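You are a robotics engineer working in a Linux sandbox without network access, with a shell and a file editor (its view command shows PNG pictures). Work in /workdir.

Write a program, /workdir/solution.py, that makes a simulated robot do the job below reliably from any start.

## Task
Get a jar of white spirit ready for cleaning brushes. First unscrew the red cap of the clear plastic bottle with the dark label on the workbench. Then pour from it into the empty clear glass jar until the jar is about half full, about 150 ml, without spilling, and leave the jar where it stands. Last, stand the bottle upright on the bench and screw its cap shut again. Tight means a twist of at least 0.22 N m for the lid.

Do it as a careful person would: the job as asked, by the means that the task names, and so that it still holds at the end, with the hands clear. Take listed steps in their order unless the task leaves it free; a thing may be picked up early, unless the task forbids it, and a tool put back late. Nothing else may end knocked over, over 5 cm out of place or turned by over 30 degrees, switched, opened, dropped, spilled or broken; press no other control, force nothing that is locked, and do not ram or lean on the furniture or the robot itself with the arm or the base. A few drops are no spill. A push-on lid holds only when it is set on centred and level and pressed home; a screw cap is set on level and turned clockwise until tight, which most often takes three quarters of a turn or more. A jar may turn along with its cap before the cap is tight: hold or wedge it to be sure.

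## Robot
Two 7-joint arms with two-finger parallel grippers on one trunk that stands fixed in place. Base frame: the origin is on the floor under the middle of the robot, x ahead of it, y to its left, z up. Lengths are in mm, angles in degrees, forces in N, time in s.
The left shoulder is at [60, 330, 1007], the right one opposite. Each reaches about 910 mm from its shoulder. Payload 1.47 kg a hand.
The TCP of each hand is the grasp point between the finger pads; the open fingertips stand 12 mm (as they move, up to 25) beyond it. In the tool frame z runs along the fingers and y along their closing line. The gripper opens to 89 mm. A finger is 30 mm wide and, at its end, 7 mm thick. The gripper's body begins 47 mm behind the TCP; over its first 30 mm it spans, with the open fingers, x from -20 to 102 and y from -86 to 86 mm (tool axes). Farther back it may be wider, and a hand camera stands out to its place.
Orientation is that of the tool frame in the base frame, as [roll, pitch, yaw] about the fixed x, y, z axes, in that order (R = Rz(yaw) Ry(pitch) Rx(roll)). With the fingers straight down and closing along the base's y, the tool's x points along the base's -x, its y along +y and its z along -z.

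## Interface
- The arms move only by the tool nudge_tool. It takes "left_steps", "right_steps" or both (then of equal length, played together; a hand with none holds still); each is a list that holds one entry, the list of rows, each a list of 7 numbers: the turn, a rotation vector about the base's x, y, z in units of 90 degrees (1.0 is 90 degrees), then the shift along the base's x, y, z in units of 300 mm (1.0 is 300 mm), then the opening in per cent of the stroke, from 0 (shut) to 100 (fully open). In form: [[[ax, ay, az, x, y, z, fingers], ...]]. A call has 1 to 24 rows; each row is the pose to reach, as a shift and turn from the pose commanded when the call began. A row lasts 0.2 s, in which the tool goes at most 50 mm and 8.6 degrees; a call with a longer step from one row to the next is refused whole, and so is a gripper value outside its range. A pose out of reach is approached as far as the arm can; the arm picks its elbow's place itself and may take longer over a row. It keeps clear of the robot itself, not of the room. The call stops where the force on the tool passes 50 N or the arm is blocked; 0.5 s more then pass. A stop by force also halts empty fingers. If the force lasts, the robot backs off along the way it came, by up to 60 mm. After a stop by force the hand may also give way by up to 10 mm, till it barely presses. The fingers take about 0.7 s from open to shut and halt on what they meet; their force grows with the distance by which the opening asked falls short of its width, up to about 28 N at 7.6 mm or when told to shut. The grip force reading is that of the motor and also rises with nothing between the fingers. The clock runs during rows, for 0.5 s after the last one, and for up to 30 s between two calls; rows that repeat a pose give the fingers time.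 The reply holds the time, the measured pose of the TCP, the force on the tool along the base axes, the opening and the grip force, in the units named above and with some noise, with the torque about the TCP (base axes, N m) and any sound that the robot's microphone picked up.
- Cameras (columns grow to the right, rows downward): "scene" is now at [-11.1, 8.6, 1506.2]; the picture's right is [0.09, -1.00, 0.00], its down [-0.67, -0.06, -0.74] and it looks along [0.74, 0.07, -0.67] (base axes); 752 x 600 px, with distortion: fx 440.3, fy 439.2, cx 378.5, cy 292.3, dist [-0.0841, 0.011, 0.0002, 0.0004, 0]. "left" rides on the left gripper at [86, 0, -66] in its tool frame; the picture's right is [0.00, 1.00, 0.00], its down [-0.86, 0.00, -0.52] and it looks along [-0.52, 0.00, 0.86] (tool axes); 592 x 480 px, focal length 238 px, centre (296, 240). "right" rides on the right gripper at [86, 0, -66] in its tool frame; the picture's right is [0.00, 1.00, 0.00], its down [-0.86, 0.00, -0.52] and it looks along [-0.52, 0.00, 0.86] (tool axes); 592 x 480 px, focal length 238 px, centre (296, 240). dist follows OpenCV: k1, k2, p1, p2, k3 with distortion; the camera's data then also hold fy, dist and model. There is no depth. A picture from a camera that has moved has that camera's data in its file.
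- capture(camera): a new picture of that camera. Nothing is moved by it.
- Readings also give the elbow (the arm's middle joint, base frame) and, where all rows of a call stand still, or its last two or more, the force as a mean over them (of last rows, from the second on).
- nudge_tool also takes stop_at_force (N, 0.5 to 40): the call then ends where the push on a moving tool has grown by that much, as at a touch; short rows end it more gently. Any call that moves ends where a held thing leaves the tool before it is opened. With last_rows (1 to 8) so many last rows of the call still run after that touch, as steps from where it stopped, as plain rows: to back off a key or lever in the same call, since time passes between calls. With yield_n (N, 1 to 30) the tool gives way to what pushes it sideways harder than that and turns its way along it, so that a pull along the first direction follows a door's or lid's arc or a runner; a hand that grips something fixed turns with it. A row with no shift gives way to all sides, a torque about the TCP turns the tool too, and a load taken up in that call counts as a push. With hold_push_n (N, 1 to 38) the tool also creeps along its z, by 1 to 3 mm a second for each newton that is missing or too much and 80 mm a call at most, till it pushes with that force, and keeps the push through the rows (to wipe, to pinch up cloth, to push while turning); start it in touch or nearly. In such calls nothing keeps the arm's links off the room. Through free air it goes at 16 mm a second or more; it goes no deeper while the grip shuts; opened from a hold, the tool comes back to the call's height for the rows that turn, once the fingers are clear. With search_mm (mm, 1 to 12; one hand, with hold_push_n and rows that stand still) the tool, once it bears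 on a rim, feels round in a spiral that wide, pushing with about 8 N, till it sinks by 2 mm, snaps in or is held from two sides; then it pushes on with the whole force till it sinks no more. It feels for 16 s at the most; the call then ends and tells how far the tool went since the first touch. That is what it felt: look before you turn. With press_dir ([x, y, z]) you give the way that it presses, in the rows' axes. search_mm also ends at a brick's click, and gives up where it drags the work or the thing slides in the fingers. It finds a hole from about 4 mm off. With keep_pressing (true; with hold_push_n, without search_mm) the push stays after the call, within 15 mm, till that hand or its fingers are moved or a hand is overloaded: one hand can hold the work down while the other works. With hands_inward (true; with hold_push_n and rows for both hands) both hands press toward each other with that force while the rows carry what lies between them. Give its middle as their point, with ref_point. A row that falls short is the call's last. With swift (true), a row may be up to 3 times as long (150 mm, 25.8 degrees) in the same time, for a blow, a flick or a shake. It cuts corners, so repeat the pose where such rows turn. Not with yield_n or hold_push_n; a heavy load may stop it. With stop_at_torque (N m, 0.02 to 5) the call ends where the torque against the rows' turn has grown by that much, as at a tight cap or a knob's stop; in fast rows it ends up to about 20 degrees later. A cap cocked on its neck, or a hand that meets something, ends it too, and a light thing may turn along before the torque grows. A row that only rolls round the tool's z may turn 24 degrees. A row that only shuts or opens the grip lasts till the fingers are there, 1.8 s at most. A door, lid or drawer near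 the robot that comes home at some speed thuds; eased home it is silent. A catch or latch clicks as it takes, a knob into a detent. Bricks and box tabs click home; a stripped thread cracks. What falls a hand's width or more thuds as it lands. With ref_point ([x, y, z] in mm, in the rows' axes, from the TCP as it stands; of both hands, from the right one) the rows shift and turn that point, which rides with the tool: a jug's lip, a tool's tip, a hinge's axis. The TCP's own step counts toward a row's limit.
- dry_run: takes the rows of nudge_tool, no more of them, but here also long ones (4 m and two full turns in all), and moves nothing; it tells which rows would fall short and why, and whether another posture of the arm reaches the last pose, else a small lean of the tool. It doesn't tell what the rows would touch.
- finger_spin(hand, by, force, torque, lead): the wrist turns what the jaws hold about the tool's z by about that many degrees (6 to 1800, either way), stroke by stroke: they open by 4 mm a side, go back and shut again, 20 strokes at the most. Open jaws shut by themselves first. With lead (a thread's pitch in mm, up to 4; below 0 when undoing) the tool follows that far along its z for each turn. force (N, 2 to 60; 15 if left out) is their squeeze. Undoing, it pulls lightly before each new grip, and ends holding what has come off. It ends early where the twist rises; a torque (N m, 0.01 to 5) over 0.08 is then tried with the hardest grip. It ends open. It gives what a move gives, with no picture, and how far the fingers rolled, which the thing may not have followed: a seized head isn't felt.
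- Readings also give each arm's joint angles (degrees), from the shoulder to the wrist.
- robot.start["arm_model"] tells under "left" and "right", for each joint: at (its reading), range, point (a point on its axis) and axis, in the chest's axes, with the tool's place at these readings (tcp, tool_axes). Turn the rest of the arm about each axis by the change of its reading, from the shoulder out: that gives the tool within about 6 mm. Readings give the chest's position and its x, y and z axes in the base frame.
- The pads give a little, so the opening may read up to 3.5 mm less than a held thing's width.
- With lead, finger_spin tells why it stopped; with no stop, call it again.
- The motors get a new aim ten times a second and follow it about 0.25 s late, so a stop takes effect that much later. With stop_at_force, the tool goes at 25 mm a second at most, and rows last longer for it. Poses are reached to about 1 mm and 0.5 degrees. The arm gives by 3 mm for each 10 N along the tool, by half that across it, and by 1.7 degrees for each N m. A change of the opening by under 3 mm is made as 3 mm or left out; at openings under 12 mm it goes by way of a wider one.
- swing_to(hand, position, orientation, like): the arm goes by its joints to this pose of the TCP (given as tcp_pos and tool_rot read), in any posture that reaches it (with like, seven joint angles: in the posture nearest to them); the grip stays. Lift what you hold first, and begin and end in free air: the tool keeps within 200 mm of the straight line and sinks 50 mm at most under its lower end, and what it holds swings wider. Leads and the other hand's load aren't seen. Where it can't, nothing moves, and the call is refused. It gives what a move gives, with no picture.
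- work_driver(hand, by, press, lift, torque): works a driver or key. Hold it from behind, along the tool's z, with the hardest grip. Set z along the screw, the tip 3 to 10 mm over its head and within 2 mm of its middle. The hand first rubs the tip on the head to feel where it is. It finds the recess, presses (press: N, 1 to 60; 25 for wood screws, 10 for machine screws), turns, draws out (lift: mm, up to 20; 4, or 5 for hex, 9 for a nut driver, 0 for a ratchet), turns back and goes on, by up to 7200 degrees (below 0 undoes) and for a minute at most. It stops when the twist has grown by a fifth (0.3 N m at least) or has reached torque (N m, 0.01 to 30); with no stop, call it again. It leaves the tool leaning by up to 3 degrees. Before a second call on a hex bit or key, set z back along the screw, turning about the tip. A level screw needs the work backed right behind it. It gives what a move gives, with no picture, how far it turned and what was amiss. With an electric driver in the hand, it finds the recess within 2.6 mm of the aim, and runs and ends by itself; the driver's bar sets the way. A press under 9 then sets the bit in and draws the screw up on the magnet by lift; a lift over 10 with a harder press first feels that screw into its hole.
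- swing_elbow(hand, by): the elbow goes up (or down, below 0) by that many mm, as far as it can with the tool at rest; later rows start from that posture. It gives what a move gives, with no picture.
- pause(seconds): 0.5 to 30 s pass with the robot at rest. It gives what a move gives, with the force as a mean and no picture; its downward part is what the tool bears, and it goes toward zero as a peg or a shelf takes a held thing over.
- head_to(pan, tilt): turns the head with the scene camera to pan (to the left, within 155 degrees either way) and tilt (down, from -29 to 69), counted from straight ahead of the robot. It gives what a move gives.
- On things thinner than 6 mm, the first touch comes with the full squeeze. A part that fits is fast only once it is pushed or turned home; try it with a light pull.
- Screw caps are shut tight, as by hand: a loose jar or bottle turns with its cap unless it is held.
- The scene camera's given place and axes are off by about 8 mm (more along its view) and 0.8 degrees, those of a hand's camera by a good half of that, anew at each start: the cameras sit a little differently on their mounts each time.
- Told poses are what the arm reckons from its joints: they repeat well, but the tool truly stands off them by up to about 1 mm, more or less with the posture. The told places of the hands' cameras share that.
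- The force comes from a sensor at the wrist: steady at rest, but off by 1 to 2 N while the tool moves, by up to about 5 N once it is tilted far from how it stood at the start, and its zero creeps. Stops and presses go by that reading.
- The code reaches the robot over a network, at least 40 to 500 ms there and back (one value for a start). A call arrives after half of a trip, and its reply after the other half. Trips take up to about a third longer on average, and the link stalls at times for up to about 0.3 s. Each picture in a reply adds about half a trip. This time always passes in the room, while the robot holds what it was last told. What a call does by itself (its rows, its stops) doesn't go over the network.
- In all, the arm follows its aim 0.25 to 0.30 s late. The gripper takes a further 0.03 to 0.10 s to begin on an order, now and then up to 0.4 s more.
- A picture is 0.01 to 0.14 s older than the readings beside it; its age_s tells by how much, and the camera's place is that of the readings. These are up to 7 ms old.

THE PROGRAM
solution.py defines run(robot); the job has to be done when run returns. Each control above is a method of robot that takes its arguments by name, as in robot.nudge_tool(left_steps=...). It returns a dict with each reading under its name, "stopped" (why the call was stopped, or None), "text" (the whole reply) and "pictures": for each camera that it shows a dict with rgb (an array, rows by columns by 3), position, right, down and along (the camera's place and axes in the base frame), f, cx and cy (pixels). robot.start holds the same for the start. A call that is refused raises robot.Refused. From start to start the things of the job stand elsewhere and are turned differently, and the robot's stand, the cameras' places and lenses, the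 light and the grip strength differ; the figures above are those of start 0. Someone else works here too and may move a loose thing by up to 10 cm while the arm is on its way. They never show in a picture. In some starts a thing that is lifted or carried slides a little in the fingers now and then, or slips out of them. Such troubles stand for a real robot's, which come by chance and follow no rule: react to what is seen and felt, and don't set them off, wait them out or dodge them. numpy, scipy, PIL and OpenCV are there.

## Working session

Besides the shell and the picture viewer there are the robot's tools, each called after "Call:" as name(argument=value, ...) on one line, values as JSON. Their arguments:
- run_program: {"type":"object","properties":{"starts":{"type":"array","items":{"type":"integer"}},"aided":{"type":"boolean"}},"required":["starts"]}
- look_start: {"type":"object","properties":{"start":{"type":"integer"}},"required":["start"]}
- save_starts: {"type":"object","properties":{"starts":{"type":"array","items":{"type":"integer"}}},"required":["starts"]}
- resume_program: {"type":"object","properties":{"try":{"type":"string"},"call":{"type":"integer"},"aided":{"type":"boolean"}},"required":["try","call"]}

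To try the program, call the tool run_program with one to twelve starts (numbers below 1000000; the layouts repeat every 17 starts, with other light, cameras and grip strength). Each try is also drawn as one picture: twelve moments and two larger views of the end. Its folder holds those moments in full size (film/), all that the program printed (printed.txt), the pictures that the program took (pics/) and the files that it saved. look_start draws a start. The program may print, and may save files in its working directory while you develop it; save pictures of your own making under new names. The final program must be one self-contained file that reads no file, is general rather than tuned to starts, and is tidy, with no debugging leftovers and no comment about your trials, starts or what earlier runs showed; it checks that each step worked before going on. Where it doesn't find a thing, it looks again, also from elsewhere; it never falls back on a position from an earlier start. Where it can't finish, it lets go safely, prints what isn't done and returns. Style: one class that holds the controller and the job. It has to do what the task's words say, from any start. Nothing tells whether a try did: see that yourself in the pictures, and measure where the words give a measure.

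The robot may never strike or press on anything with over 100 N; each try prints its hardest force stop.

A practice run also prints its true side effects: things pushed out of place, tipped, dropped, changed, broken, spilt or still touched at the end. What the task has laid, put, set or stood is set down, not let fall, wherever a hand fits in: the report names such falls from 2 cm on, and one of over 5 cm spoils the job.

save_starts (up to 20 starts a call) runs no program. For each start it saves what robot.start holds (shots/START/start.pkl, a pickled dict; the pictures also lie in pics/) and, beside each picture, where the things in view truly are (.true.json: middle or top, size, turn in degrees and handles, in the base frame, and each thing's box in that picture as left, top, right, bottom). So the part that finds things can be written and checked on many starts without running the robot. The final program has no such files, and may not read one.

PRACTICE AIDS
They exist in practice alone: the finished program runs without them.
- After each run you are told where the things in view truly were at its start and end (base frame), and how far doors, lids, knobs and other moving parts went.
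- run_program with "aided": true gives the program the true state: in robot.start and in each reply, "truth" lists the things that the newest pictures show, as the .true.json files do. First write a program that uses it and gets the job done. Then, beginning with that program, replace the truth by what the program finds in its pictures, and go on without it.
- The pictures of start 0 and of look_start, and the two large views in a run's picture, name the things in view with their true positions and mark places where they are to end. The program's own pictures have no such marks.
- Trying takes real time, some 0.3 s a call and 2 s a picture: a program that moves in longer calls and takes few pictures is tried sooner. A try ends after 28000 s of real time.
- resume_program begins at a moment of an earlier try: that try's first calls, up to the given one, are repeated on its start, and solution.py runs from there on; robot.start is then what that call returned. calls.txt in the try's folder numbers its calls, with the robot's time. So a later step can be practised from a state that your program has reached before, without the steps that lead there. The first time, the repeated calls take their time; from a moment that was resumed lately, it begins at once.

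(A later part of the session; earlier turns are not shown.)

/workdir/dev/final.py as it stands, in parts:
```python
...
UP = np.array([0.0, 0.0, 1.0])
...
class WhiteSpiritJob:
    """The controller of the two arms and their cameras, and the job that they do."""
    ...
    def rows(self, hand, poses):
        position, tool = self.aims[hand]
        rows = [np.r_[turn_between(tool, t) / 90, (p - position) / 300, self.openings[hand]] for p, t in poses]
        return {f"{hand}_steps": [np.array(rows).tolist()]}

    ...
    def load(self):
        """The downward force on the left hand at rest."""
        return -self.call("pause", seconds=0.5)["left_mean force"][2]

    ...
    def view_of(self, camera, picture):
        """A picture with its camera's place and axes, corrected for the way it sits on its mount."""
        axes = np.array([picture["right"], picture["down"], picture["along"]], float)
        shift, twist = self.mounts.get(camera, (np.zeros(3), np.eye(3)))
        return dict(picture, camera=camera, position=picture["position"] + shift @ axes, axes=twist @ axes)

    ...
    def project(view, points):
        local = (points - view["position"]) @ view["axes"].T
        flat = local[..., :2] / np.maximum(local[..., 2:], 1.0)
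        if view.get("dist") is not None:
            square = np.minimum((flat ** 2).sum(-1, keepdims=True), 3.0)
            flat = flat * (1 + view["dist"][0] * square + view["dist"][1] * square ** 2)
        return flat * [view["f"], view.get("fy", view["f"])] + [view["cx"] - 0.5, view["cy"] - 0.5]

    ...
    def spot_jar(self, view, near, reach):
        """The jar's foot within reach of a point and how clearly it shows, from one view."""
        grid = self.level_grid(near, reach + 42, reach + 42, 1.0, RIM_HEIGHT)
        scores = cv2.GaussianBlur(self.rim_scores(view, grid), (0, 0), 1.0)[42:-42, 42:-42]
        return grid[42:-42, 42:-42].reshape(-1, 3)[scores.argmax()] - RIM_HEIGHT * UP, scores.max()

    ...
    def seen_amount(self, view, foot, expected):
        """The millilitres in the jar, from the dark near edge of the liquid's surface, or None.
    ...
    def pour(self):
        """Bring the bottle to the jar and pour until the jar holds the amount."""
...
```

```bash
cd /workdir && for s in 5; do echo "== $s"; awk '/find_neck/ && !f {f=1} f' runs/028_start$s/printed.txt | grep -v "capture scene\|dry_run" | cut -c1-165 | sed -n '1,175p'; done
```

```text
== 5
    find_neck (True, array([ 619.9, -121.2,  779.8]))
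#52 [2s] t=119.4 capture right TRUE bottle=[621, -120, 902]/0 sh jar=[547, 304, 834]/0 lid=[620, -120, 1069]/0
    cap_offset [0.6 0.8 1.7]
#53 [9s] t=124.3 nudge_tool right p=[620.2, -119.8, 1080.1] F=[0.1, 0.4, 0.1] w=73.6/34.3 q=[-1, 32, 36, 59, -17, 94, 11]
#54 [6s] t=126.6 nudge_tool right p=[650.2, -299.7, 1081.6] F=[0.2, 0.2, 0.2] w=73.6/34.3 q=[-18, 27, 32, 65, -14, 91, 7]
#55 [7s] t=129.6 nudge_tool left p=[622.7, -121.0, 946.5] F=[0.3, 0.6, -1.5] w=73.6/34.3 q=[82, 80, -69, 106, 8, -62, 64]
#56 [2s] t=129.6 capture left TRUE bottle=[624, -122, 909]/1 sh jar=[547, 304, 834]/0 lid=[650, -300, 1070]/0
    find_mouth (True, array([84.8,  4.9,  0.4]))
The bottle has slid in the fingers; taking it afresh.
#57 [6s] t=132.6 nudge_tool left p=[622.9, -121.2, 939.2] F=[0.6, 0.8, 1.6] w=73.6/34.3 q=[82, 81, -68, 105, 9, -62, 64] STOP: stopped in row 6 (left hand): the forc
#58 [5s] t=134.1 nudge_tool left p=[622.9, -121.1, 939.2] F=[0.49, 0.77, 1.82] w=88.7/34.3 q=[82, 81, -68, 105, 9, -62, 64]
#59 [3s] t=135.6 nudge_tool left p=[622.9, -121.1, 939.2] F=[0.37, 0.73, 1.89] w=88.7/34.3 q=[82, 81, -68, 105, 9, -62, 64]
#60 [4s] t=137.1 nudge_tool left p=[579.5, -87.1, 939.1] F=[0.5, 0.5, 1.8] w=88.7/34.3 q=[88, 78, -68, 119, 10, -69, 64]
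#61 [3s] t=137.1 capture left TRUE bottle=[626, -120, 901]/0 sh jar=[547, 304, 834]/0 lid=[650, -300, 1070]/0
    find_neck (True, array([ 623.2, -120.5,  780.2]))
#62 [4s] t=139.3 nudge_tool left p=[584.1, -89.2, 910.4] F=[0.2, 0.8, 1.6] w=88.7/34.3 q=[86, 82, -65, 116, 14, -69, 62]
#63 [3s] t=139.3 capture left TRUE bottle=[626, -120, 901]/0 sh jar=[547, 304, 834]/0 lid=[650, -300, 1070]/0
    find_neck (True, array([ 624.5, -121.6,  780.1]))
#64 [6s] t=141.9 nudge_tool left p=[627.6, -125.2, 910.0] F=[0.4, 0.6, 1.9] w=88.7/34.3 q=[80, 84, -66, 102, 13, -62, 62]
#65 [3s] t=143.7 nudge_tool left p=[628.6, -124.5, 910.2] F=[0.59, 1.13, 2.15] w=73.3/34.3 q=[80, 84, -66, 101, 13, -62, 62]
#66 [6s] t=146.7 nudge_tool left p=[628.4, -124.4, 944.5] F=[0.2, 0.8, -1.8] w=73.3/34.3 q=[81, 80, -68, 104, 8, -61, 63]
#67 [2s] t=146.7 capture left TRUE bottle=[626, -123, 909]/1 sh jar=[547, 304, 834]/0 lid=[650, -300, 1070]/0
    find_mouth (True, array([86. ,  1.9, -3. ]))
The bottle has slid in the fingers; taking it afresh.
#68 [7s] t=149.7 nudge_tool left p=[628.1, -124.8, 937.5] F=[0.1, 0.5, 1.5] w=73.3/34.3 q=[81, 81, -68, 103, 10, -61, 63] STOP: stopped in row 6 (left hand): the for
#69 [6s] t=151.2 nudge_tool left p=[628.1, -124.8, 937.5] F=[0.3, 0.67, 1.7] w=88.7/34.3 q=[81, 81, -68, 103, 10, -61, 63]
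#70 [3s] t=152.6 nudge_tool left p=[628.1, -124.8, 937.5] F=[0.35, 0.68, 1.74] w=88.7/34.3 q=[81, 81, -68, 103, 10, -61, 63]
#71 [3s] t=154.2 nudge_tool left p=[584.9, -90.2, 937.2] F=[0.5, 0.8, 1.7] w=88.7/34.3 q=[87, 79, -68, 117, 10, -68, 64]
#72 [2s] t=154.2 capture left TRUE bottle=[625, -125, 901]/0 sh jar=[547, 304, 834]/0 lid=[650, -299, 1070]/0
    find_neck (True, array([ 622. , -125.1,  780.5]))
#73 [4s] t=156.4 nudge_tool left p=[583.6, -93.9, 910.4] F=[0.4, 0.7, 1.6] w=88.7/34.3 q=[87, 82, -65, 115, 14, -69, 62]
#74 [2s] t=156.4 capture left TRUE bottle=[625, -125, 901]/0 sh jar=[547, 304, 834]/0 lid=[650, -300, 1070]/0
    find_neck (True, array([ 623.1, -125.9,  780.3]))
#75 [5s] t=159.0 nudge_tool left p=[627.2, -129.0, 910.1] F=[0.2, 0.4, 1.7] w=88.7/34.3 q=[81, 84, -66, 101, 14, -61, 62]
#76 [6s] t=160.5 nudge_tool left p=[627.3, -128.3, 910.7] F=[0.42, 0.92, 1.87] w=73.3/34.3 q=[80, 84, -66, 101, 14, -61, 62]
#77 [8s] t=162.9 nudge_tool left p=[627.4, -129.5, 945.1] F=[0.5, 0.9, -1.6] w=73.3/34.3 q=[81, 80, -68, 103, 9, -60, 62]
#78 [3s] t=162.9 capture left TRUE bottle=[624, -127, 936]/1 sh jar=[547, 304, 834]/0 lid=[650, -300, 1070]/0
    find_mouth (True, array([111.9,   3.2,  -2.7]))
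#79 [17s] t=169.4 nudge_tool left p=[627.2, -129.0, 1058.1] F=[0.2, 1.0, -1.9] w=73.3/34.3 q=[84, 66, -75, 106, -7, -56, 66]
#80 [4s] t=169.4 capture left TRUE bottle=[624, -127, 1049]/1 sh jar=[547, 304, 834]/0 lid=[650, -300, 1070]/0
    find_mouth (True, array([112.4,   3.5,  -2.3]))
#81 [6s] t=171.7 pause left p=[627.3, -129.0, 1058.4] F=[0.3, 0.75, -1.72] w=73.3/34.3 q=[84, 65, -75, 106, -7, -56, 66]
    lift_bottle (396, 85.5)
#82 [4s] t=171.7 capture left TRUE bottle=[624, -127, 1049]/1 sh jar=[547, 304, 834]/0 lid=[650, -300, 1070]/0
    find_mouth (True, array([112. ,   3.6,  -2.4]))
    plan_pour (np.float64(13.351705458979477), 22)
#84 [14s] t=177.1 nudge_tool left p=[512.8, 452.4, 1057.2] F=[0.7, 1.5, -1.3] w=73.3/34.3 q=[26, 27, -70, 150, -45, -95, 31]
    track_jar (array([539. , 303. , 781.2]), array([544. , 306. , 781.2]))
#86 [4s] t=177.1 capture left TRUE bottle=[509, 453, 1048]/1 sh jar=[547, 304, 834]/0 lid=[650, -299, 1070]/0
    find_mouth (True, array([112.1,   3.9,  -2.9]))
#87 [12s] t=181.2 nudge_tool left p=[517.3, 437.2, 962.4] F=[1.5, 1.5, -1.3] w=73.3/34.3 q=[25, 28, -60, 156, -39, -84, -13]
    track_jar (array([539. , 303. , 781.2]), array([544. , 306. , 781.2]))
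#89 [5s] t=181.2 capture left TRUE bottle=[512, 443, 957]/40 sh jar=[547, 304, 834]/0 lid=[650, -300, 1070]/0
    find_mouth (True, array([113.4,   3. ,  -2.4]))
#90 [47s] t=186.7 nudge_tool left p=[518.4, 428.0, 911.5] F=[1.5, 0.8, -1.7] w=73.3/34.3 q=[49, 39, -69, 162, -17, -73, -45]
#91 [17s] t=186.7 capture left TRUE bottle=[513, 436, 912]/84 sh jar=[547, 304, 834]/0 lid=[650, -299, 1070]/0
    find_mouth (True, array([113.4,   2.1,  -1. ]))
    track_jar (None, array([544. , 306. , 781.2]))
#93 [55s] t=190.4 nudge_tool right p=[623.3, -126.0, 1080.8] F=[0.6, -0.4, 0.3] w=72.8/34.3 q=[-2, 31, 35, 61, -18, 93, 9]
#94 [24s] t=192.3 nudge_tool right p=[623.2, -125.2, 1080.7] F=[0.3, 0.2, 0.6] w=72.8/34.3 q=[4, 30, 26, 60, -13, 93, 56]
#95 [6s] t=192.3 capture right TRUE bottle=[513, 436, 912]/84 sh jar=[547, 304, 834]/0 lid=[623, -125, 1069]/1
    track_jar (array([550. , 298. , 781.2]), array([544. , 306. , 781.2]))
    watch_jar ('right', array([550. , 298. , 781.2]))
#96 [13s] t=194.1 nudge_tool left p=[517.0, 426.8, 912.2] F=[1.4, 1.0, -1.3] w=72.8/34.3 q=[50, 40, -70, 162, -16, -74, -44]
#97 [24s] t=195.6 pause left p=[517.2, 427.3, 912.4] F=[1.27, 0.94, -1.61] w=72.8/34.3 q=[50, 40, -70, 162, -16, -73, -44]
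#98 [12s] t=196.8 nudge_tool left p=[516.8, 426.9, 913.4] F=[1.0, 1.0, -1.7] w=72.8/34.3 q=[52, 40, -71, 162, -16, -73, -45]
#99 [10s] t=196.8 capture right TRUE bottle=[511, 435, 914]/86 sh jar=[547, 304, 834]/0 lid=[623, -125, 1069]/1
    seen_amount (14.9, 'tilt', 85.5)
#100 [26s] t=198.5 nudge_tool left p=[517.1, 426.6, 914.7] F=[1.4, 0.8, -1.5] w=72.8/34.3 q=[53, 40, -72, 163, -16, -72, -46]
#101 [14s] t=198.5 capture right TRUE bottle=[512, 435, 916]/87 sh jar=[547, 304, 834]/0 lid=[623, -125, 1069]/1
    seen_amount (13.9, 'tilt', 86.2)
#102 [33s] t=200.3 nudge_tool left p=[517.1, 426.8, 915.5] F=[1.5, 1.1, -1.2] w=72.8/34.3 q=[53, 40, -72, 163, -16, -71, -46]
#103 [12s] t=200.3 capture right TRUE bottle=[512, 435, 917]/88 sh jar=[547, 304, 834]/0 lid=[623, -125, 1069]/1
    seen_amount (64.0, 'tilt', 87.0)
#104 [32s] t=202.1 nudge_tool left p=[517.3, 426.6, 916.0] F=[1.5, 1.2, -1.4] w=72.8/34.3 q=[54, 40, -73, 163, -16, -71, -46]
#105 [11s] t=202.1 capture right TRUE bottle=[512, 435, 917]/88 sh jar=[547, 304, 834]/0 lid=[623, -125, 1069]/1
    seen_amount (78.0, 'tilt', 87.2)
#106 [32s] t=204.0 nudge_tool left p=[517.3, 426.6, 916.0] F=[1.44, 1.02, -1.29] w=72.8/34.3 q=[54, 40, -73, 163, -16, -71, -46]
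#107 [12s] t=204.0 capture right TRUE bottle=[512, 435, 917]/88 sh jar=[547, 304, 834]/0 lid=[623, -125, 1069]/1
    seen_amount (86.0, 'tilt', 87.2)
#108 [31s] t=205.9 nudge_tool left p=[516.9, 426.9, 916.6] F=[1.7, 1.2, -1.1] w=72.8/34.3 q=[54, 40, -73, 163, -16, -71, -47]
#109 [11s] t=205.9 capture right TRUE bottle=[512, 435, 918]/88 sh jar=[547, 304, 834]/0 lid=[623, -125, 1069]/1
    seen_amount (99.9, 'tilt', 87.7)
#110 [26s] t=207.8 nudge_tool left p=[517.6, 426.7, 916.7] F=[1.3, 1.2, -1.1] w=72.8/34.3 q=[54, 40, -73, 163, -16, -70, -47]
#111 [9s] t=207.8 capture right TRUE bottle=[512, 435, 918]/88 sh jar=[547, 304, 834]/0 lid=[623, -125, 1069]/1
    seen_amount (109.0, 'tilt', 88.0)
#112 [24s] t=209.6 nudge_tool left p=[516.7, 426.3, 917.4] F=[1.2, 1.0, -1.1] w=72.8/34.3 q=[55, 40, -74, 163, -16, -70, -47]
#113 [10s] t=209.6 capture right TRUE bottle=[511, 434, 919]/89 sh jar=[547, 304, 834]/0 lid=[623, -125, 1069]/1
    seen_amount (120.1, 'tilt', 88.2)
#114 [18s] t=211.5 nudge_tool left p=[516.8, 426.3, 917.5] F=[1.1, 1.2, -0.8] w=72.8/34.3 q=[55, 40, -74, 163, -16, -70, -47]
#115 [8s] t=211.5 capture right TRUE bottle=[511, 434, 919]/89 sh jar=[547, 304, 834]/0 lid=[623, -125, 1069]/1
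    seen_amount (135.1, 'tilt', 88.2)
#116 [19s] t=213.3 nudge_tool left p=[516.8, 426.3, 917.5] F=[1.24, 1.02, -0.83] w=72.8/34.3 q=[55, 40, -74, 163, -16, -70, -47]
#117 [9s] t=213.3 capture right TRUE bottle=[511, 434, 919]/89 sh jar=[547, 304, 834]/0 lid=[623, -125, 1069]/1
    seen_amount (135.0, 'tilt', 88.2)
#118 [18s] t=215.1 nudge_tool left p=[516.9, 426.2, 918.0] F=[1.1, 0.8, -1.0] w=72.8/34.3 q=[55, 40, -74, 163, -16, -70, -47]
#119 [7s] t=215.1 capture right TRUE bottle=[512, 435, 919]/89 sh jar=[547, 304, 834]/0 lid=[623, -125, 1069]/1
    seen_amount (143.3, 'tilt', 88.4)
#120 [14s] t=216.9 nudge_tool left p=[517.1, 426.3, 917.5] F=[1.4, 1.0, -0.9] w=72.8/34.3 q=[55, 40, -74, 163, -16, -70, -47]
#121 [6s] t=216.9 capture right TRUE bottle=[512, 435, 919]/89 sh jar=[547, 304, 834]/0 lid=[623, -125, 1069]/1
    seen_amount (142.1, 'tilt', 88.6)
#122 [15s] t=218.8 nudge_tool left p=[517.3, 426.7, 918.4] F=[1.5, 0.9, -1.0] w=72.8/34.3 q=[56, 40, -74, 163, -15, -70, -48]
#123 [6s] t=218.8 capture right TRUE bottle=[512, 435, 920]/89 sh jar=[547, 304, 834]/0 lid=[623, -125, 1069]/1
    seen_amount (145.6, 'tilt', 88.9)
#124 [15s] t=220.6 nudge_tool left p=[517.3, 426.8, 919.2] F=[1.5, 0.8, -0.6] w=72.8/34.3 q=[56, 40, -74, 163, -15, -70, -48]
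#125 [7s] t=220.6 capture right TRUE bottle=[512, 435, 921]/90 sh jar=[547, 304, 834]/0 lid=[623, -125, 1069]/1
    seen_amount (159.0, 'tilt', 89.2)
#126 [22s] t=222.8 nudge_tool left p=[516.7, 426.9, 902.1] F=[0.8, 0.9, -0.9] w=72.8/34.3 q=[43, 41, -64, 161, -18, -78, -40]
#127 [11s] t=224.8 pause left p=[517.2, 426.6, 902.5] F=[1.36, 1.02, -0.55] w=72.8/34.3 q=[43, 41, -64, 161, -18, -78, -40]
#128 [3s] t=224.8 capture right TRUE bottle=[512, 435, 902]/78 sh jar=[547, 304, 834]/0 lid=[623, -125, 1069]/1
    seen_amount (165.4, 'tilt', 77.2)
    fill (165.4, np.float64(89.20503632642297))
#129 [14s] t=229.6 nudge_tool left p=[511.8, 451.7, 1055.9] F=[1.5, 1.4, -0.6] w=72.8/34.3 q=[13, 17, -55, 152, -47, -88, 22]
    track_jar (array([540. , 304. , 781.2]), array([544. , 306. , 781.2]))
#131 [9s] t=232.8 nudge_tool right p=[670.0, -299.7, 1081.8] F=[0.1, 0.3, 0.1] w=72.8/34.3 q=[-13, 34, 30, 54, -17, 95, 7]
#132 [13s] t=236.8 nudge_tool left p=[622.6, -128.0, 1062.9] F=[0.7, 1.0, -0.4] w=72.8/34.3 q=[55, 37, -21, 108, 0, -54, 12]
#133 [3s] t=236.8 capture left TRUE bottle=[619, -125, 1045]/4 sh jar=[547, 304, 834]/0 lid=[670, -299, 1070]/1
    find_mouth (True, array([102.2,   3.7,  -9.3]))
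#134 [8s] t=240.0 nudge_tool left p=[619.6, -129.1, 961.2] F=[0.7, 0.4, -0.5] w=72.8/34.3 q=[53, 51, -18, 105, 3, -63, 12]
#135 [12s] t=244.1 nudge_tool left p=[619.1, -129.0, 924.4] F=[0.2, 0.4, 0.1] w=72.8/34.3 q=[52, 56, -17, 102, 5, -66, 12] STOP: stopped in row 16 (left hand): the f
#136 [5s] t=245.8 nudge_tool left p=[619.1, -129.0, 924.5] F=[0.33, 0.61, 1.51] w=88.7/34.3 q=[52, 56, -17, 102, 5, -66, 12]
#137 [3s] t=247.1 nudge_tool left p=[619.1, -129.0, 924.5] F=[0.28, 0.61, 1.91] w=88.7/34.3 q=[52, 56, -17, 102, 5, -66, 12]
#138 [4s] t=248.8 nudge_tool left p=[575.8, -94.9, 924.9] F=[-0.2, 0.7, 2.0] w=88.7/34.3 q=[54, 51, -17, 116, 5, -74, 12]
#139 [2s] t=248.8 capture left TRUE bottle=[621, -131, 901]/0 sh jar=[547, 304, 834]/0 lid=[670, -299, 1070]/1
    find_neck (True, array([ 620. , -132.3,  779.9]))
#140 [4s] t=250.8 nudge_tool left p=[581.4, -101.0, 910.1] F=[0.2, 0.5, 1.6] w=88.7/34.3 q=[53, 54, -16, 112, 4, -74, 12]
#141 [2s] t=250.8 capture left TRUE bottle=[621, -131, 901]/0 sh jar=[547, 304, 834]/0 lid=[670, -299, 1070]/1
    find_neck (True, array([ 621. , -133.2,  780.1]))
#142 [5s] t=253.4 nudge_tool left p=[625.4, -136.6, 910.0] F=[0.3, 0.6, 1.8] w=88.7/34.3 q=[51, 60, -16, 98, 4, -66, 12]
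#143 [4s] t=255.2 nudge_tool left p=[625.4, -136.3, 910.5] F=[0.56, 0.82, 1.92] w=72.8/34.3 q=[51, 60, -16, 98, 4, -66, 12]
#144 [2s] t=255.2 capture left TRUE bottle=[621, -132, 902]/1 sh jar=[547, 304, 834]/0 lid=[670, -300, 1070]/1
    find_neck (True, array([ 619.5, -135.5,  779.6]))
#145 [7s] t=258.1 nudge_tool right p=[619.3, -135.2, 1079.0] F=[0.1, 0.0, 0.1] w=72.8/34.3 q=[-2, 29, 34, 64, -16, 92, 9]
#146 [11s] t=261.1 nudge_tool right p=[619.6, -134.4, 1078.9] F=[0.2, 0.0, 0.0] w=72.8/34.3 q=[-17, 37, 62, 64, -32, 95, -142]
#147 [2s] t=261.1 capture right TRUE bottle=[621, -132, 902]/1 sh jar=[547, 304, 834]/0 lid=[620, -135, 1068]/1
    cap_offset [1.2 0.2 0.8]
#148 [5s] t=263.3 nudge_tool right p=[620.2, -133.2, 1049.6] F=[-0.3, 0.7, 0.3] w=72.8/34.3 q=[-20, 37, 62, 70, -32, 90, -141]
#149 [10s] t=266.8 nudge_tool right p=[619.8, -133.4, 1030.4] F=[0.6, 0.0, 1.7] w=72.8/34.3 q=[-21, 37, 62, 74, -32, 87, -141] STOP: stopped in row 11 (right hand): 
#150 [4s] t=268.4 nudge_tool right p=[620.5, -133.1, 1030.4] F=[0.06, 0.18, 0.53] w=72.8/53.2 q=[-21, 37, 62, 74, -32, 87, -141]
    lower_cap True
#151 [3s] t=269.6 nudge_tool right p=[619.7, -134.2, 1032.5] F=[0.2, 0.4, 0.5] w=72.8/53.2 q=[-21, 37, 62, 74, -31, 87, -141]
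#152 [51s] t=287.6 finger_spin right p=[619.9, -133.2, 1029.7] F=[0.19, 0.17, 0.23] w=72.8/51.2 q=[5, 25, 20, 75, -8, 82, 60] STOP: the twist at the wrist rose to th
#153 [5s] t=289.2 nudge_tool right p=[619.7, -132.5, 1079.1] F=[0.5, 0.1, 0.3] w=72.8/54.4 q=[6, 27, 20, 64, -8, 91, 60]
#154 [7s] t=291.9 nudge_tool right p=[619.7, -135.2, 1080.1] F=[0.1, 0.4, 0.6] w=72.8/54.4 q=[2, 28, 27, 64, -12, 91, 6]
#155 [2s] t=291.9 capture right TRUE bottle=[621, -133, 902]/0 sh jar=[547, 304, 834]/0 lid=[621, -133, 1016]/0
    cap_height 1.843516696239817
#156 [4s] t=293.9 nudge_tool right p=[619.7, -135.1, 1079.2] F=[0.35, 0.3, 0.34] w=72.8/54.4 q=[2, 28, 27, 64, -12, 91, 6]
#157 [3s] t=295.3 nudge_tool right p=[619.8, -135.6, 1080.1] F=[0.2, 0.6, 0.5] w=72.8/54.4 q=[3, 28, 24, 64, -11, 91, 19]
#158 [7s] t=298.0 nudge_tool right p=[519.4, -280.6, 1189.8] F=[0.0, 0.3, 0.4] w=72.8/88.7 q=[-9, -30, 8, 124, 23, 49, -30]
#159 [3s] t=299.7 nudge_tool left p=[625.7, -136.2, 910.1] F=[0.34, 0.81, 1.86] w=88.7/88.7 q=[51, 60, -16, 98, 4, -66, 12]
#160 [3s] t=301.3 nudge_tool left p=[566.7, -89.3, 910.1] F=[0.3, 0.7, 2.0] w=88.7/88.7 q=[53, 52, -15, 117, 4, -77, 11]
#161 [7s] t=306.0 nudge_tool left p=[681.0, 400.4, 1190.8] F=[1.6, 1.2, 2.3] w=88.7/88.7 q=[23, 7, -39, 127, -22, -46, 21]
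The job is done. The jar holds about 165 ml.
real end 19:43:59                                                                                                                                                    
```

```bash
cd /workdir && for r in runs/028*; do echo "$r: $(grep "seen_amount" $r/printed.txt | sed "s/.*(\(.*\), 'tilt', \(.*\))/\1@\2/" | tr '\n' ' ') $(grep "lift_bottle\|watch_jar" $r/printed.txt | sed 's/array.*//' | tr -s ' \n' ' ')"; done; grep -c "search\|since the first touch" runs/028*/printed.txt; grep -h "lower_cap" runs/028*/printed.txt; ls dev/*.py
```

```text
runs/028_start17: None@85.0 None@86.0 None@87.0 24.1@87.9 45.3@88.5 65.5@88.8 82.2@89.2 93.4@89.4 110.5@89.7 119.4@89.8 130.4@89.8 139.2@89.9 147.5@89.9 148.8@77.9   lift_bottle (413, 85.1) watch_jar ('scene', 
runs/028_start201: None@84.9 None@85.9 28.3@86.5 47.4@87.1 55.1@87.6 76.1@88.2 92.8@88.7 109.8@88.8 116.2@88.8 126.8@88.9 128.6@89.0 136.2@89.2 139.4@89.4 155.5@89.6 155.6@77.6   lift_bottle (417, 84.9) watch_jar ('right', 
runs/028_start204: None@86.1 None@87.0 None@88.0 21.6@89.0 34.3@89.6 60.4@90.1 74.8@90.5 91.4@90.8 102.4@91.0 119.9@91.2 131.4@91.2 139.6@91.2 145.7@91.3 149.5@79.3   lift_bottle (375, 86.1) watch_jar ('scene', 
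runs/028_start206: None@85.2 None@86.2 None@87.2 21.1@88.1 57.2@88.8 83.2@88.9 92.1@88.9 86.6@89.1 103.0@89.8 110.9@90.3 126.0@90.4 137.3@90.4 143.0@90.4 151.6@78.4   lift_bottle (405, 85.3) watch_jar ('right', 
runs/028_start212: None@84.8 None@85.7 None@86.7 None@87.7 24.3@88.6 44.8@89.2 62.9@89.5 73.4@89.9 92.5@90.4 103.6@90.7 114.4@90.8 129.5@91.0 139.4@91.0 147.6@79.0   lift_bottle (422, 84.8) watch_jar ('scene', 
runs/028_start220: None@86.2 None@87.2 None@88.1 27.6@88.9 46.2@89.5 68.2@89.9 81.5@90.3 95.6@90.6 110.4@90.9 119.8@90.9 126.7@90.9 140.4@91.1 139.2@91.1 150.8@91.3 157.0@79.3   lift_bottle (371, 86.2) watch_jar ('scene', 
runs/028_start23: None@86.2 None@87.2 None@88.1 None@89.1 45.4@90.1 60.4@90.3 76.9@90.4 89.5@90.8 108.4@91.1 122.0@91.2 122.4@91.2 137.9@91.4 139.5@91.5 146.0@91.6 150.0@91.8 161.7@79.8   lift_bottle (371, 86.2) watch_jar ('right', 
runs/028_start5: 14.9@85.5 13.9@86.2 64.0@87.0 78.0@87.2 86.0@87.2 99.9@87.7 109.0@88.0 120.1@88.2 135.1@88.2 135.0@88.2 143.3@88.4 142.1@88.6 145.6@88.9 159.0@89.2 165.4@77.2   lift_bottle (396, 85.5) watch_jar ('right', 
runs/028_start17/printed.txt:1
runs/028_start201/printed.txt:1
runs/028_start204/printed.txt:1
runs/028_start206/printed.txt:1
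runs/028_start212/printed.txt:0
runs/028_start220/printed.txt:0
runs/028_start23/printed.txt:1
runs/028_start5/printed.txt:0
    lower_cap True
    lower_cap True
    lower_cap True
    lower_cap True
    lower_cap True
    lower_cap True
    lower_cap True
    lower_cap True
dev/cam.py
dev/e1.py
dev/e2.py
dev/e3.py
dev/ed.py
dev/final.py
dev/fing.py
dev/jarview.py
dev/k2.py
dev/k3.py
dev/kin.py
dev/lib.py
dev/mock.py
dev/mont.py
dev/p_head.py
dev/p_job.py
dev/p_log.py
dev/p_move.py
dev/p_see.py
dev/res17.py
dev/t_bloat.py
dev/t_cal.py
dev/t_close.py
dev/t_face.py
dev/t_flip.py
dev/t_flow.py
dev/t_level.py
dev/t_level2.py
dev/t_level3.py
dev/t_level4.py
dev/t_level5.py
dev/t_level6.py
dev/t_level7.py
dev/t_level8.py
dev/t_level9.py
dev/t_mask.py
dev/t_red.py
dev/t_reg.py
dev/t_see.py
dev/t_slide.py
dev/t_slide2.py
dev/t_survey.py
dev/t_wall.py
dev/vol.py
```

```bash
cd /workdir && ls runs/028_start5 runs/028_start5/pics | head -90; cat dev/t_level9.py | head -40; cat dev/jarview.py
```

```text
runs/028_start5:
calls.txt
film
film.png
pics
printed.txt
solution.py

runs/028_start5/pics:
000_left.json
000_left.png
000_right.json
000_right.png
000_scene.json
000_scene.png
006_right.json
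006_right.png
007_scene.json
007_scene.png
009_right.json
009_right.png
012_right.json
012_right.png
015_scene.json
015_scene.png
024_right.json
024_right.png
025_scene.json
025_scene.png
027_right.json
027_right.png
030_scene.json
030_scene.png
031_scene.json
031_scene.png
033_right.json
033_right.png
036_scene.json
036_scene.png
037_scene.json
037_scene.png
039_right.json
039_right.png
042_scene.json
042_scene.png
043_right.json
043_right.png
046_left.json
046_left.png
048_right.json
048_right.png
054_right.json
054_right.png
062_left.json
062_left.png
063_right.json
063_right.png
068_left.json
068_left.png
074_left.json
074_left.png
076_left.json
076_left.png
081_left.json
081_left.png
087_left.json
087_left.png
089_left.json
089_left.png
094_left.json
094_left.png
097_left.json
097_left.png
099_left.json
099_left.png
102_scene.json
102_scene.png
103_left.json
103_left.png
105_scene.json
105_scene.png
106_left.json
106_left.png
108_left.json
108_left.png
109_scene.json
109_scene.png
112_right.json
112_right.png
116_right.json
import sys,re,pickle,os; sys.path.insert(0,'dev')
from t_level5 import *
levels = np.arange(JAR_FLOOR + 3, 82, 0.5); amounts = (levels - JAR_FLOOR) * np.pi * JAR_INNER_RADIUS ** 2 / 1000
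def prof(run):
    o=[]
    for s,view,foot,f,a in pours(run):
        light = np.log(cv2.GaussianBlur(view["rgb"][..., 0].astype(np.float32), (0, 0), 0.6) + 10)
        arc = JAR_INNER_RADIUS * heading(bearing(view["position"] - foot) + np.arange(-40, 41, 5))
        below, above = (s.sample(view, light, foot + arc + (levels[:, None, None] + gap) * UP) for gap in (-2, 2))
        o.append(np.clip(below - above, -0.1, 0.12).mean(1))
    return run,np.array(o)
if __name__=='__main__':
    D=dict(Pool(2).map(prof,[r for a in sys.argv[1:] for r in sorted(glob.glob(f'runs/{a}_start*'))])); D={k:v for k,v in D.items() if len(v)}
    pickle.dump(D,open('/tmp/prof.pkl','wb'))
    ims=[]
    for k,v in D.items():
        im=np.zeros((len(levels),22)); v=v[-22:]; im[:,-len(v):]=v.T[::-1]
        im=cv2.resize(np.clip(im/.12*255,0,255).astype(np.uint8),(22*6,len(levels)*2),interpolation=cv2.INTER_NEAREST); im[:,-1]=255; im[-1]=255
        cv2.putText(im,k[5:].replace('_start',' '),(2,12),0,.4,255); ims.append(im)
    while len(ims)%11: ims.append(0*im)
    Image.fromarray(np.vstack([np.hstack(ims[i:i+11]) for i in range(0,len(ims),11)])).save('/tmp/a.png')
import sys; sys.path.insert(0,'dev')
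from cam import *
import pickle,glob
def truth(i):
    T={}
    for f in glob.glob(f'shots/{i}/pics/*.true.json'):
        for t in json.load(open(f))['things']: T[t['name']]=np.array(t['centre'])
    return T
if __name__=='__main__':
    rows=[]
    for ids in (range(0,14),range(100,114),range(120,134)):
      for c in ('scene','left','right'):
        row=[]
        for i in ids:
            p=pickle.load(open(f'shots/{i}/start.pkl','rb'))['pictures'][c]; J=truth(i)['brush jar']; J[2]=885
            d=J-p['position']; d[2]=0; d/=np.linalg.norm(d); s=np.cross(d,[0,0,1])
            H,S=np.meshgrid(np.arange(65,-115,-1.),np.arange(-65,65,1.),indexing='ij')
            row.append(sample(p,J+S[...,None]*s+H[...,None]*d))
        rows.append(np.hstack(row))
    cv2.imwrite('/tmp/a.png',np.vstack(rows)[...,::-1])
    for f in sorted(glob.glob('runs/003_start12/pics/0*left.json')): print(json.load(open(f))['position'])
```

View /workdir/runs/028_start5/film.png

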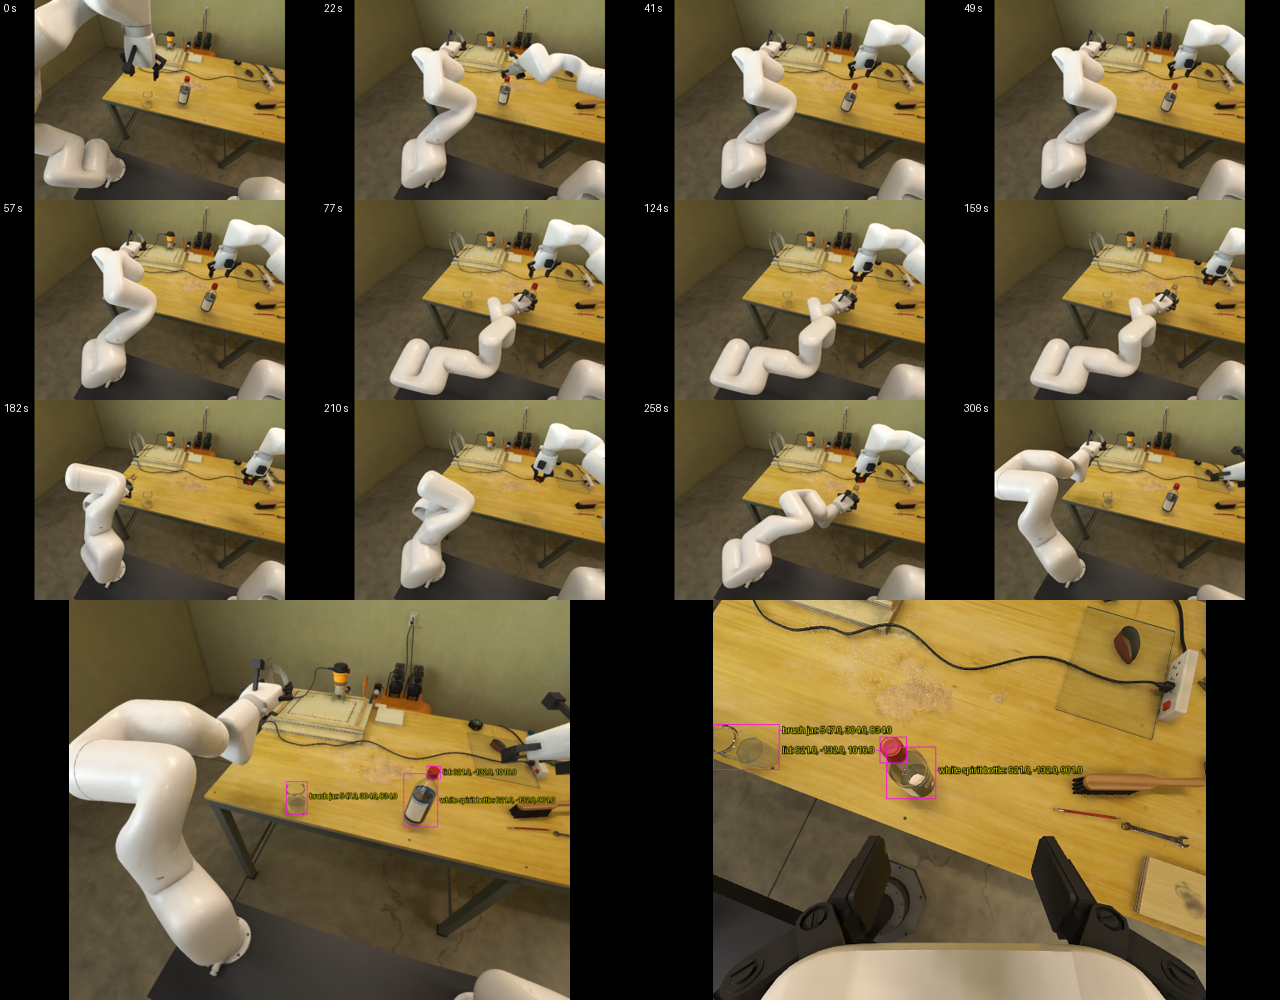

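```bash
cd /workdir && ls runs/028_start5/film; cat > dev/t_end.py <<'EOF'
"""Independent check of the level at the end of a try: last film frame, jar found in that same frame."""
import sys,glob,json,re,os
exec(open('dev/final.py').read())
from PIL import Image
JARS={0:(646,0),1:(725,244),2:(664,284),3:(715,193),4:(658,14),5:(547,304),6:(671,130),7:(778,324),8:(765,191),9:(596,41),10:(624,236),11:(709,26),12:(641,259),13:(746,174),14:(726,216),15:(552,-50),16:(621,-13)}
tiles=[]
for a in sys.argv[1:]:
  for r in sorted(glob.glob(f'runs/{a}_start*')):
    n=int(r.split('start')[1]); j=WhiteSpiritJob.__new__(WhiteSpiritJob); j.mounts={}; j.bench=780.
    js=sorted(glob.glob(r+'/pics/*_scene.json'))[-1]; pic=json.load(open(js))
    fr=sorted(f for f in glob.glob(r+'/film/*') if re.search(r'/\d+[^/]*$',f))[-1]
    pic['rgb']=np.array(Image.open(fr).convert('RGB')); v=j.view_of('scene',pic)
    foot,sc=j.spot_jar(v,np.r_[JARS[n%17],780.],35)
    am=j.seen_amount(v,foot,150); said=re.findall(r'about (\d+) ml',open(r+'/printed.txt').read())
    print(r,os.path.basename(fr),'rim',round(float(sc),2),'measured',am and round(float(am)),'said',said)
    c=j.project(v,foot+55*UP).astype(int); t=cv2.resize(pic['rgb'][c[1]-36:c[1]+36,c[0]-28:c[0]+28],None,fx=4,fy=4,interpolation=cv2.INTER_CUBIC)
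    cv2.putText(t,f'{n}: {am and round(float(am))}',(4,18),0,.6,(255,255,255),2); tiles.append(t)
while len(tiles)%6: tiles.append(tiles[0]*0)
Image.fromarray(np.vstack([np.hstack(tiles[k:k+6]) for k in range(0,len(tiles),6)])).save('/tmp/a.png')
EOF
python3 dev/t_end.py 028
```

```text
00_0s.png
01_22s.png
02_41s.png
03_49s.png
04_57s.png
05_77s.png
06_124s.png
07_159s.png
08_182s.png
09_210s.png
10_258s.png
11_306s.png
runs/028_start17 11_238s.png rim 0.09 measured None said ['149']
runs/028_start201 11_255s.png rim 0.0 measured None said ['156']
runs/028_start204 11_240s.png rim 0.14 measured None said ['150']
runs/028_start206 11_239s.png rim 0.02 measured None said ['152']
runs/028_start212 11_189s.png rim 0.02 measured None said ['148']
runs/028_start220 11_178s.png rim 0.03 measured None said ['157']
runs/028_start23 11_222s.png rim 0.07 measured None said ['162']
runs/028_start5 11_306s.png rim 0.02 measured None said ['165']Traceback (most recent call last):
  File "/workdir/dev/t_end.py", line 19, in <module>
    Image.fromarray(np.vstack([np.hstack(tiles[k:k+6]) for k in range(0,len(tiles),6)])).save('/tmp/a.png')
                               ~~~~~~~~~^^^^^^^^^^^^^^
    return _nx.concatenate(arrs, 1, dtype=dtype, casting=casting)
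           ~~~~~~~~~~~~~~~^^^^^^^^^^^^^^^^^^^^^^^^^^^^^^^^^^^^^^^
ValueError: all the input array dimensions except for the concatenation axis must match exactly, but along dimension 0, the array at index 0 has size 152 and the array at index 1 has size 288
```

```bash
cd /workdir && python3 -c "
from PIL import Image; import glob
for f in sorted(glob.glob('runs/028_start5/film/*'))[-2:]+sorted(glob.glob('runs/028_start5/pics/*scene.png'))[-2:]: print(f, Image.open(f).size)"; cat $(ls runs/028_start5/pics/*scene.json | tail -1); ls runs/028_start5/pics | tail -20
```

```text
runs/028_start5/film/10_258s.png (640, 400)
runs/028_start5/film/11_306s.png (640, 400)
runs/028_start5/pics/109_scene.png (752, 600)
runs/028_start5/pics/150_scene.png (752, 600)
{"position": [-19.1, 26.4, 1498.7], "right": [0.3028, -0.9531, 0.0], "down": [-0.6965, -0.2213, -0.6826], "along": [0.6505, 0.2066, -0.7308], "f": 365.9, "cx": 378.5, "cy": 292.3, "fy": 365.0, "dist": [-0.0841, 0.011, 0.0002, 0.0004, 0], "model": "radial", "age_s": 0.044}142_right.json
142_right.png
144_right.json
144_right.png
148_right.json
148_right.png
150_scene.json
150_scene.png
153_left.json
153_left.png
160_left.json
160_left.png
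162_left.json
162_left.png
165_left.json
165_left.png
169_right.json
169_right.png
178_right.json
178_right.png
```

```bash
cd /workdir && cat > dev/t_end.py <<'EOF'
"""Independent check of the level at the end of a try, in the last film frame and the pictures after the pour."""
import sys,glob,json,re,os
exec(open('dev/final.py').read())
from PIL import Image
JARS={0:(646,0),1:(725,244),2:(664,284),3:(715,193),4:(658,14),5:(547,304),6:(671,130),7:(778,324),8:(765,191),9:(596,41),10:(624,236),11:(709,26),12:(641,259),13:(746,174),14:(726,216),15:(552,-50),16:(621,-13)}
tiles=[]
for a in sys.argv[1:]:
  for r in sorted(glob.glob(f'runs/{a}_start*')):
    n=int(r.split('start')[1]); j=WhiteSpiritJob.__new__(WhiteSpiritJob); j.mounts={}; j.bench=780.
    js=sorted(glob.glob(r+'/pics/*_scene.json'))[-1]; pic=json.load(open(js))
    own=np.array(Image.open(js[:-4]+'png').convert('RGB')); H,W=own.shape[:2]
    fr=np.array(Image.open(sorted(glob.glob(r+'/film/*'))[-1]).convert('RGB')); cols=np.where(fr.max((0,2))>0)[0]; rows=np.where(fr.max((1,2))>0)[0]
    fr=cv2.resize(fr[rows[0]:rows[-1]+1,cols[0]:cols[-1]+1],(W,H),interpolation=cv2.INTER_CUBIC)
    out=[]
    for im in (own,fr):
        v=j.view_of('scene',dict(pic,rgb=im)); foot,sc=j.spot_jar(v,np.r_[JARS[n%17],780.],35)
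        am=j.seen_amount(v,foot,150) if sc>.2 else None; out.append(am and round(float(am)))
    said=re.findall(r'about (\d+) ml',open(r+'/printed.txt').read())
    print(r,'measured (own scene picture, last frame)',out,'said',said)
    c=j.project(v,foot+55*UP).astype(int); t=cv2.resize(fr[c[1]-36:c[1]+36,c[0]-28:c[0]+28],None,fx=4,fy=4,interpolation=cv2.INTER_CUBIC)
    cv2.putText(t,f'{n}: {out}',(4,18),0,.55,(255,255,255),2); tiles.append(t)
while len(tiles)%6: tiles.append(tiles[0]*0)
Image.fromarray(np.vstack([np.hstack(tiles[k:k+6]) for k in range(0,len(tiles),6)])).save('/tmp/a.png')
EOF
python3 dev/t_end.py 028
```

```text
runs/028_start17 measured (own scene picture, last frame) [146, 146] said ['149']
runs/028_start201 measured (own scene picture, last frame) [132, 133] said ['156']
runs/028_start204 measured (own scene picture, last frame) [150, 146] said ['150']
runs/028_start206 measured (own scene picture, last frame) [155, 156] said ['152']
runs/028_start212 measured (own scene picture, last frame) [152, 153] said ['148']
runs/028_start220 measured (own scene picture, last frame) [156, 155] said ['157']
runs/028_start23 measured (own scene picture, last frame) [161, 160] said ['162']
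runs/028_start5 measured (own scene picture, last frame) [133, 133] said ['165']
```

View /tmp/a.png

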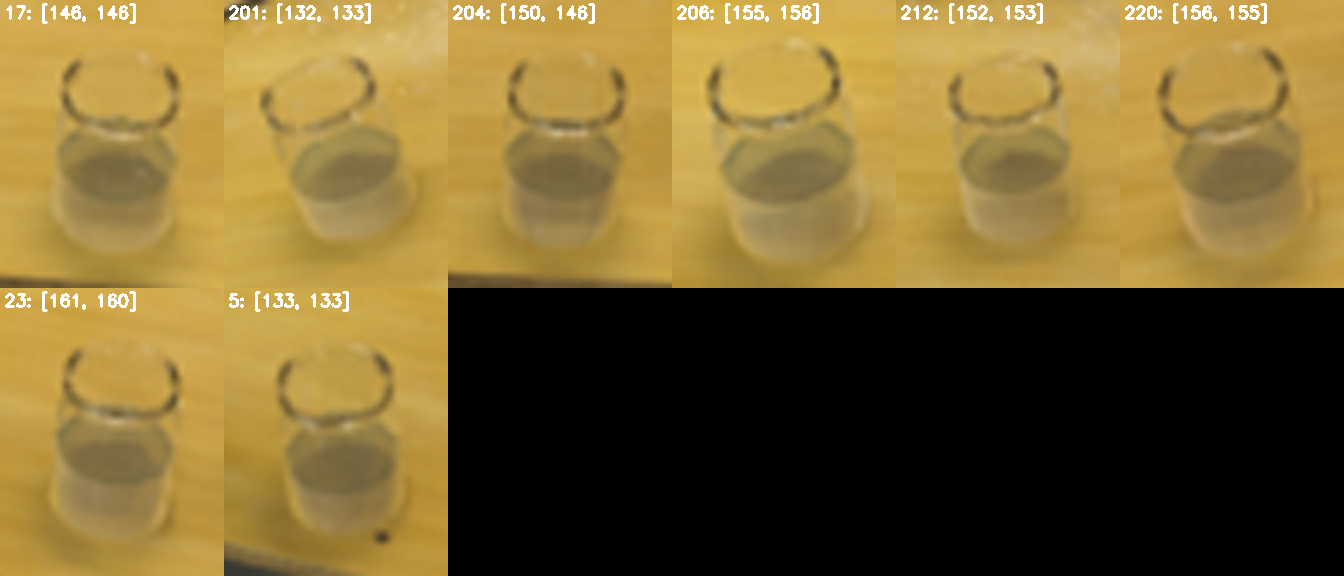

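```bash
cd /workdir && python3 dev/t_end.py 011 012 022 025 028 2>/dev/null | while read l; do r=${l%% *}; w=$(grep -h watch_jar $r/printed.txt | tail -1 | sed "s/.*('\([a-z]*\)'.*/\1/"); n=${r##*start}; echo "$w L$((n%17)) $l"; done | sed 's/measured (own scene picture, last frame)//' | sort
```

```text
 L16 runs/025_start220  [None, None] said []
 L2 runs/011_start19  [None, None] said ['0']
 L8 runs/025_start212  [None, None] said ['0']
right L1 runs/011_start18  [155, 158] said ['145']
right L1 runs/012_start35  [150, 153] said ['149']
right L1 runs/022_start205  [150, 149] said ['145']
right L10 runs/025_start214  [148, 148] said ['157']
right L12 runs/011_start29  [154, 157] said ['164']
right L12 runs/025_start216  [155, 154] said ['151']
right L14 runs/022_start201  [136, 129] said ['155']
right L14 runs/025_start218  [121, 120] said ['151']
right L14 runs/028_start201  [132, 133] said ['156']
right L2 runs/012_start36  [149, 152] said ['149']
right L2 runs/022_start206  [153, 157] said ['153']
right L2 runs/028_start206  [155, 156] said ['152']
right L3 runs/022_start207  [159, 161] said ['154']
right L5 runs/011_start5  [131, 131] said ['162']
right L5 runs/012_start22  [122, 121] said ['156']
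right L5 runs/028_start5  [133, 133] said ['165']
right L6 runs/011_start23  [154, 154] said ['155']
right L6 runs/028_start23  [161, 160] said ['162']
right L7 runs/012_start24  [122, 121] said ['149']
right L7 runs/022_start211  [151, 151] said ['147']
scene L0 runs/012_start17  [155, 155] said ['154']
scene L0 runs/022_start204  [157, 146] said ['157']
scene L0 runs/025_start221  [158, 153] said ['157']
scene L0 runs/028_start17  [146, 146] said ['149']
scene L0 runs/028_start204  [150, 146] said ['150']
scene L10 runs/011_start27  [152, 148] said ['151']
scene L11 runs/012_start28  [144, 142] said ['146']
scene L11 runs/025_start215  [159, 157] said ['154']
scene L13 runs/011_start30  [146, 145] said ['142']
scene L13 runs/022_start200  [149, 151] said ['152']
scene L13 runs/025_start217  [157, 157] said ['155']
scene L14 runs/011_start31  [153, 157] said ['152']
scene L15 runs/012_start32  [142, 147] said ['149']
scene L15 runs/022_start202  [150, 145] said ['151']
scene L15 runs/025_start219  [139, 138] said ['150']
scene L16 runs/011_start16  [140, 138] said ['143']
scene L16 runs/012_start33  [151, 150] said ['150']
scene L16 runs/022_start203  [148, 147] said ['148']
scene L16 runs/028_start220  [156, 155] said ['157']
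scene L3 runs/011_start20  [138, 141] said ['140']
scene L3 runs/012_start37  [145, 144] said ['145']
scene L4 runs/012_start21  [148, 146] said ['152']
scene L4 runs/022_start208  [155, 155] said ['156']
scene L4 runs/025_start225  [141, 141] said ['145']
scene L5 runs/022_start209  [142, 141] said ['145']
scene L6 runs/012_start40  [155, 154] said ['154']
scene L6 runs/022_start210  [156, 156] said ['156']
scene L6 runs/025_start227  [161, 160] said ['161']
scene L8 runs/011_start25  [153, 154] said ['153']
scene L8 runs/012_start42  [145, 144] said ['148']
scene L8 runs/028_start212  [152, 153] said ['148']
scene L9 runs/011_start26  [151, 151] said ['155']
scene L9 runs/025_start213  [147, 143] said ['149']
```

```bash
cd /workdir && cat dev/t_level5.py; grep -H "watch_jar ('right'" runs/0{11,12,22,25,28}*/printed.txt | sed 's/printed.txt:    watch_jar//'
```

```text
import sys,re; sys.path.insert(0,'dev')
from t_reg import *
def pours(run):
    s=setup(run); txt=open(run+'/printed.txt').read(); m=re.findall(r"watch_jar \('(\w+)', array\((\[[^]]*\])",txt)
    if not m: return
    foot=np.array(eval(m[-1][1])); s.bench=foot[2]; s.jar=foot
    for f,cam,T,nxt in captures(run):
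        if 'seen_amount' in nxt:
            v=s.view_of(cam,load(f))
            if cam=='scene' and 'scene' not in s.mounts:
                s.jar=foot; s.aim_scene_camera(v,40); v=s.view_of(cam,load(f))
            yield s,v,foot,f,re.search(r'seen_amount \(([\w.]+)',nxt).group(1)
if __name__=='__main__':
    rows=[]
    for r in sys.argv[1:]:
        ims=[]
        for s,v,foot,f,a in pours('runs/'+r):
            u=unwrap(s,v)[:,50:130].copy(); u=np.clip((u.astype(float)-u.mean())*2+128,0,255).astype(np.uint8); cv2.putText(u,a[:5],(2,12),0,.4,(0,0,255)); ims.append(u)
        rows.append(np.hstack((ims+[0*u]*20)[2:20]))
    Image.fromarray(np.vstack(rows)).save('/tmp/a.png')
runs/011_start18/ ('right', array([719. , 242. , 782.3]))
runs/011_start23/ ('right', array([669. , 126. , 782.8]))
runs/011_start29/ ('right', array([639., 253., 782.]))
runs/011_start5/ ('right', array([549. , 299. , 780.9]))
runs/012_start22/ ('right', array([549. , 289. , 782.5]))
runs/012_start24/ ('right', array([772. , 310. , 781.4]))
runs/012_start35/ ('right', array([726. , 245. , 782.2]))
runs/012_start36/ ('right', array([666. , 284. , 782.4]))
runs/022_start201/ ('right', array([725. , 206. , 781.8]))
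runs/022_start205/ ('right', array([727. , 247. , 781.5]))
runs/022_start206/ ('right', array([666. , 285. , 780.1]))
runs/022_start207/ ('right', array([718. , 205. , 781.8]))
runs/022_start211/ ('right', array([776. , 327. , 782.1]))
runs/025_start214/ ('right', array([622.1, 228.5, 783. ]))
runs/025_start216/ ('right', array([641.8, 276.6, 781.5]))
runs/025_start218/ ('right', array([726.2, 207.2, 781.5]))
runs/028_start201/ ('right', array([726. , 206. , 781.7]))
runs/028_start206/ ('right', array([668., 285., 780.]))
runs/028_start23/ ('right', array([669. , 125. , 782.9]))
runs/028_start5/ ('right', array([550. , 298. , 781.2]))
```

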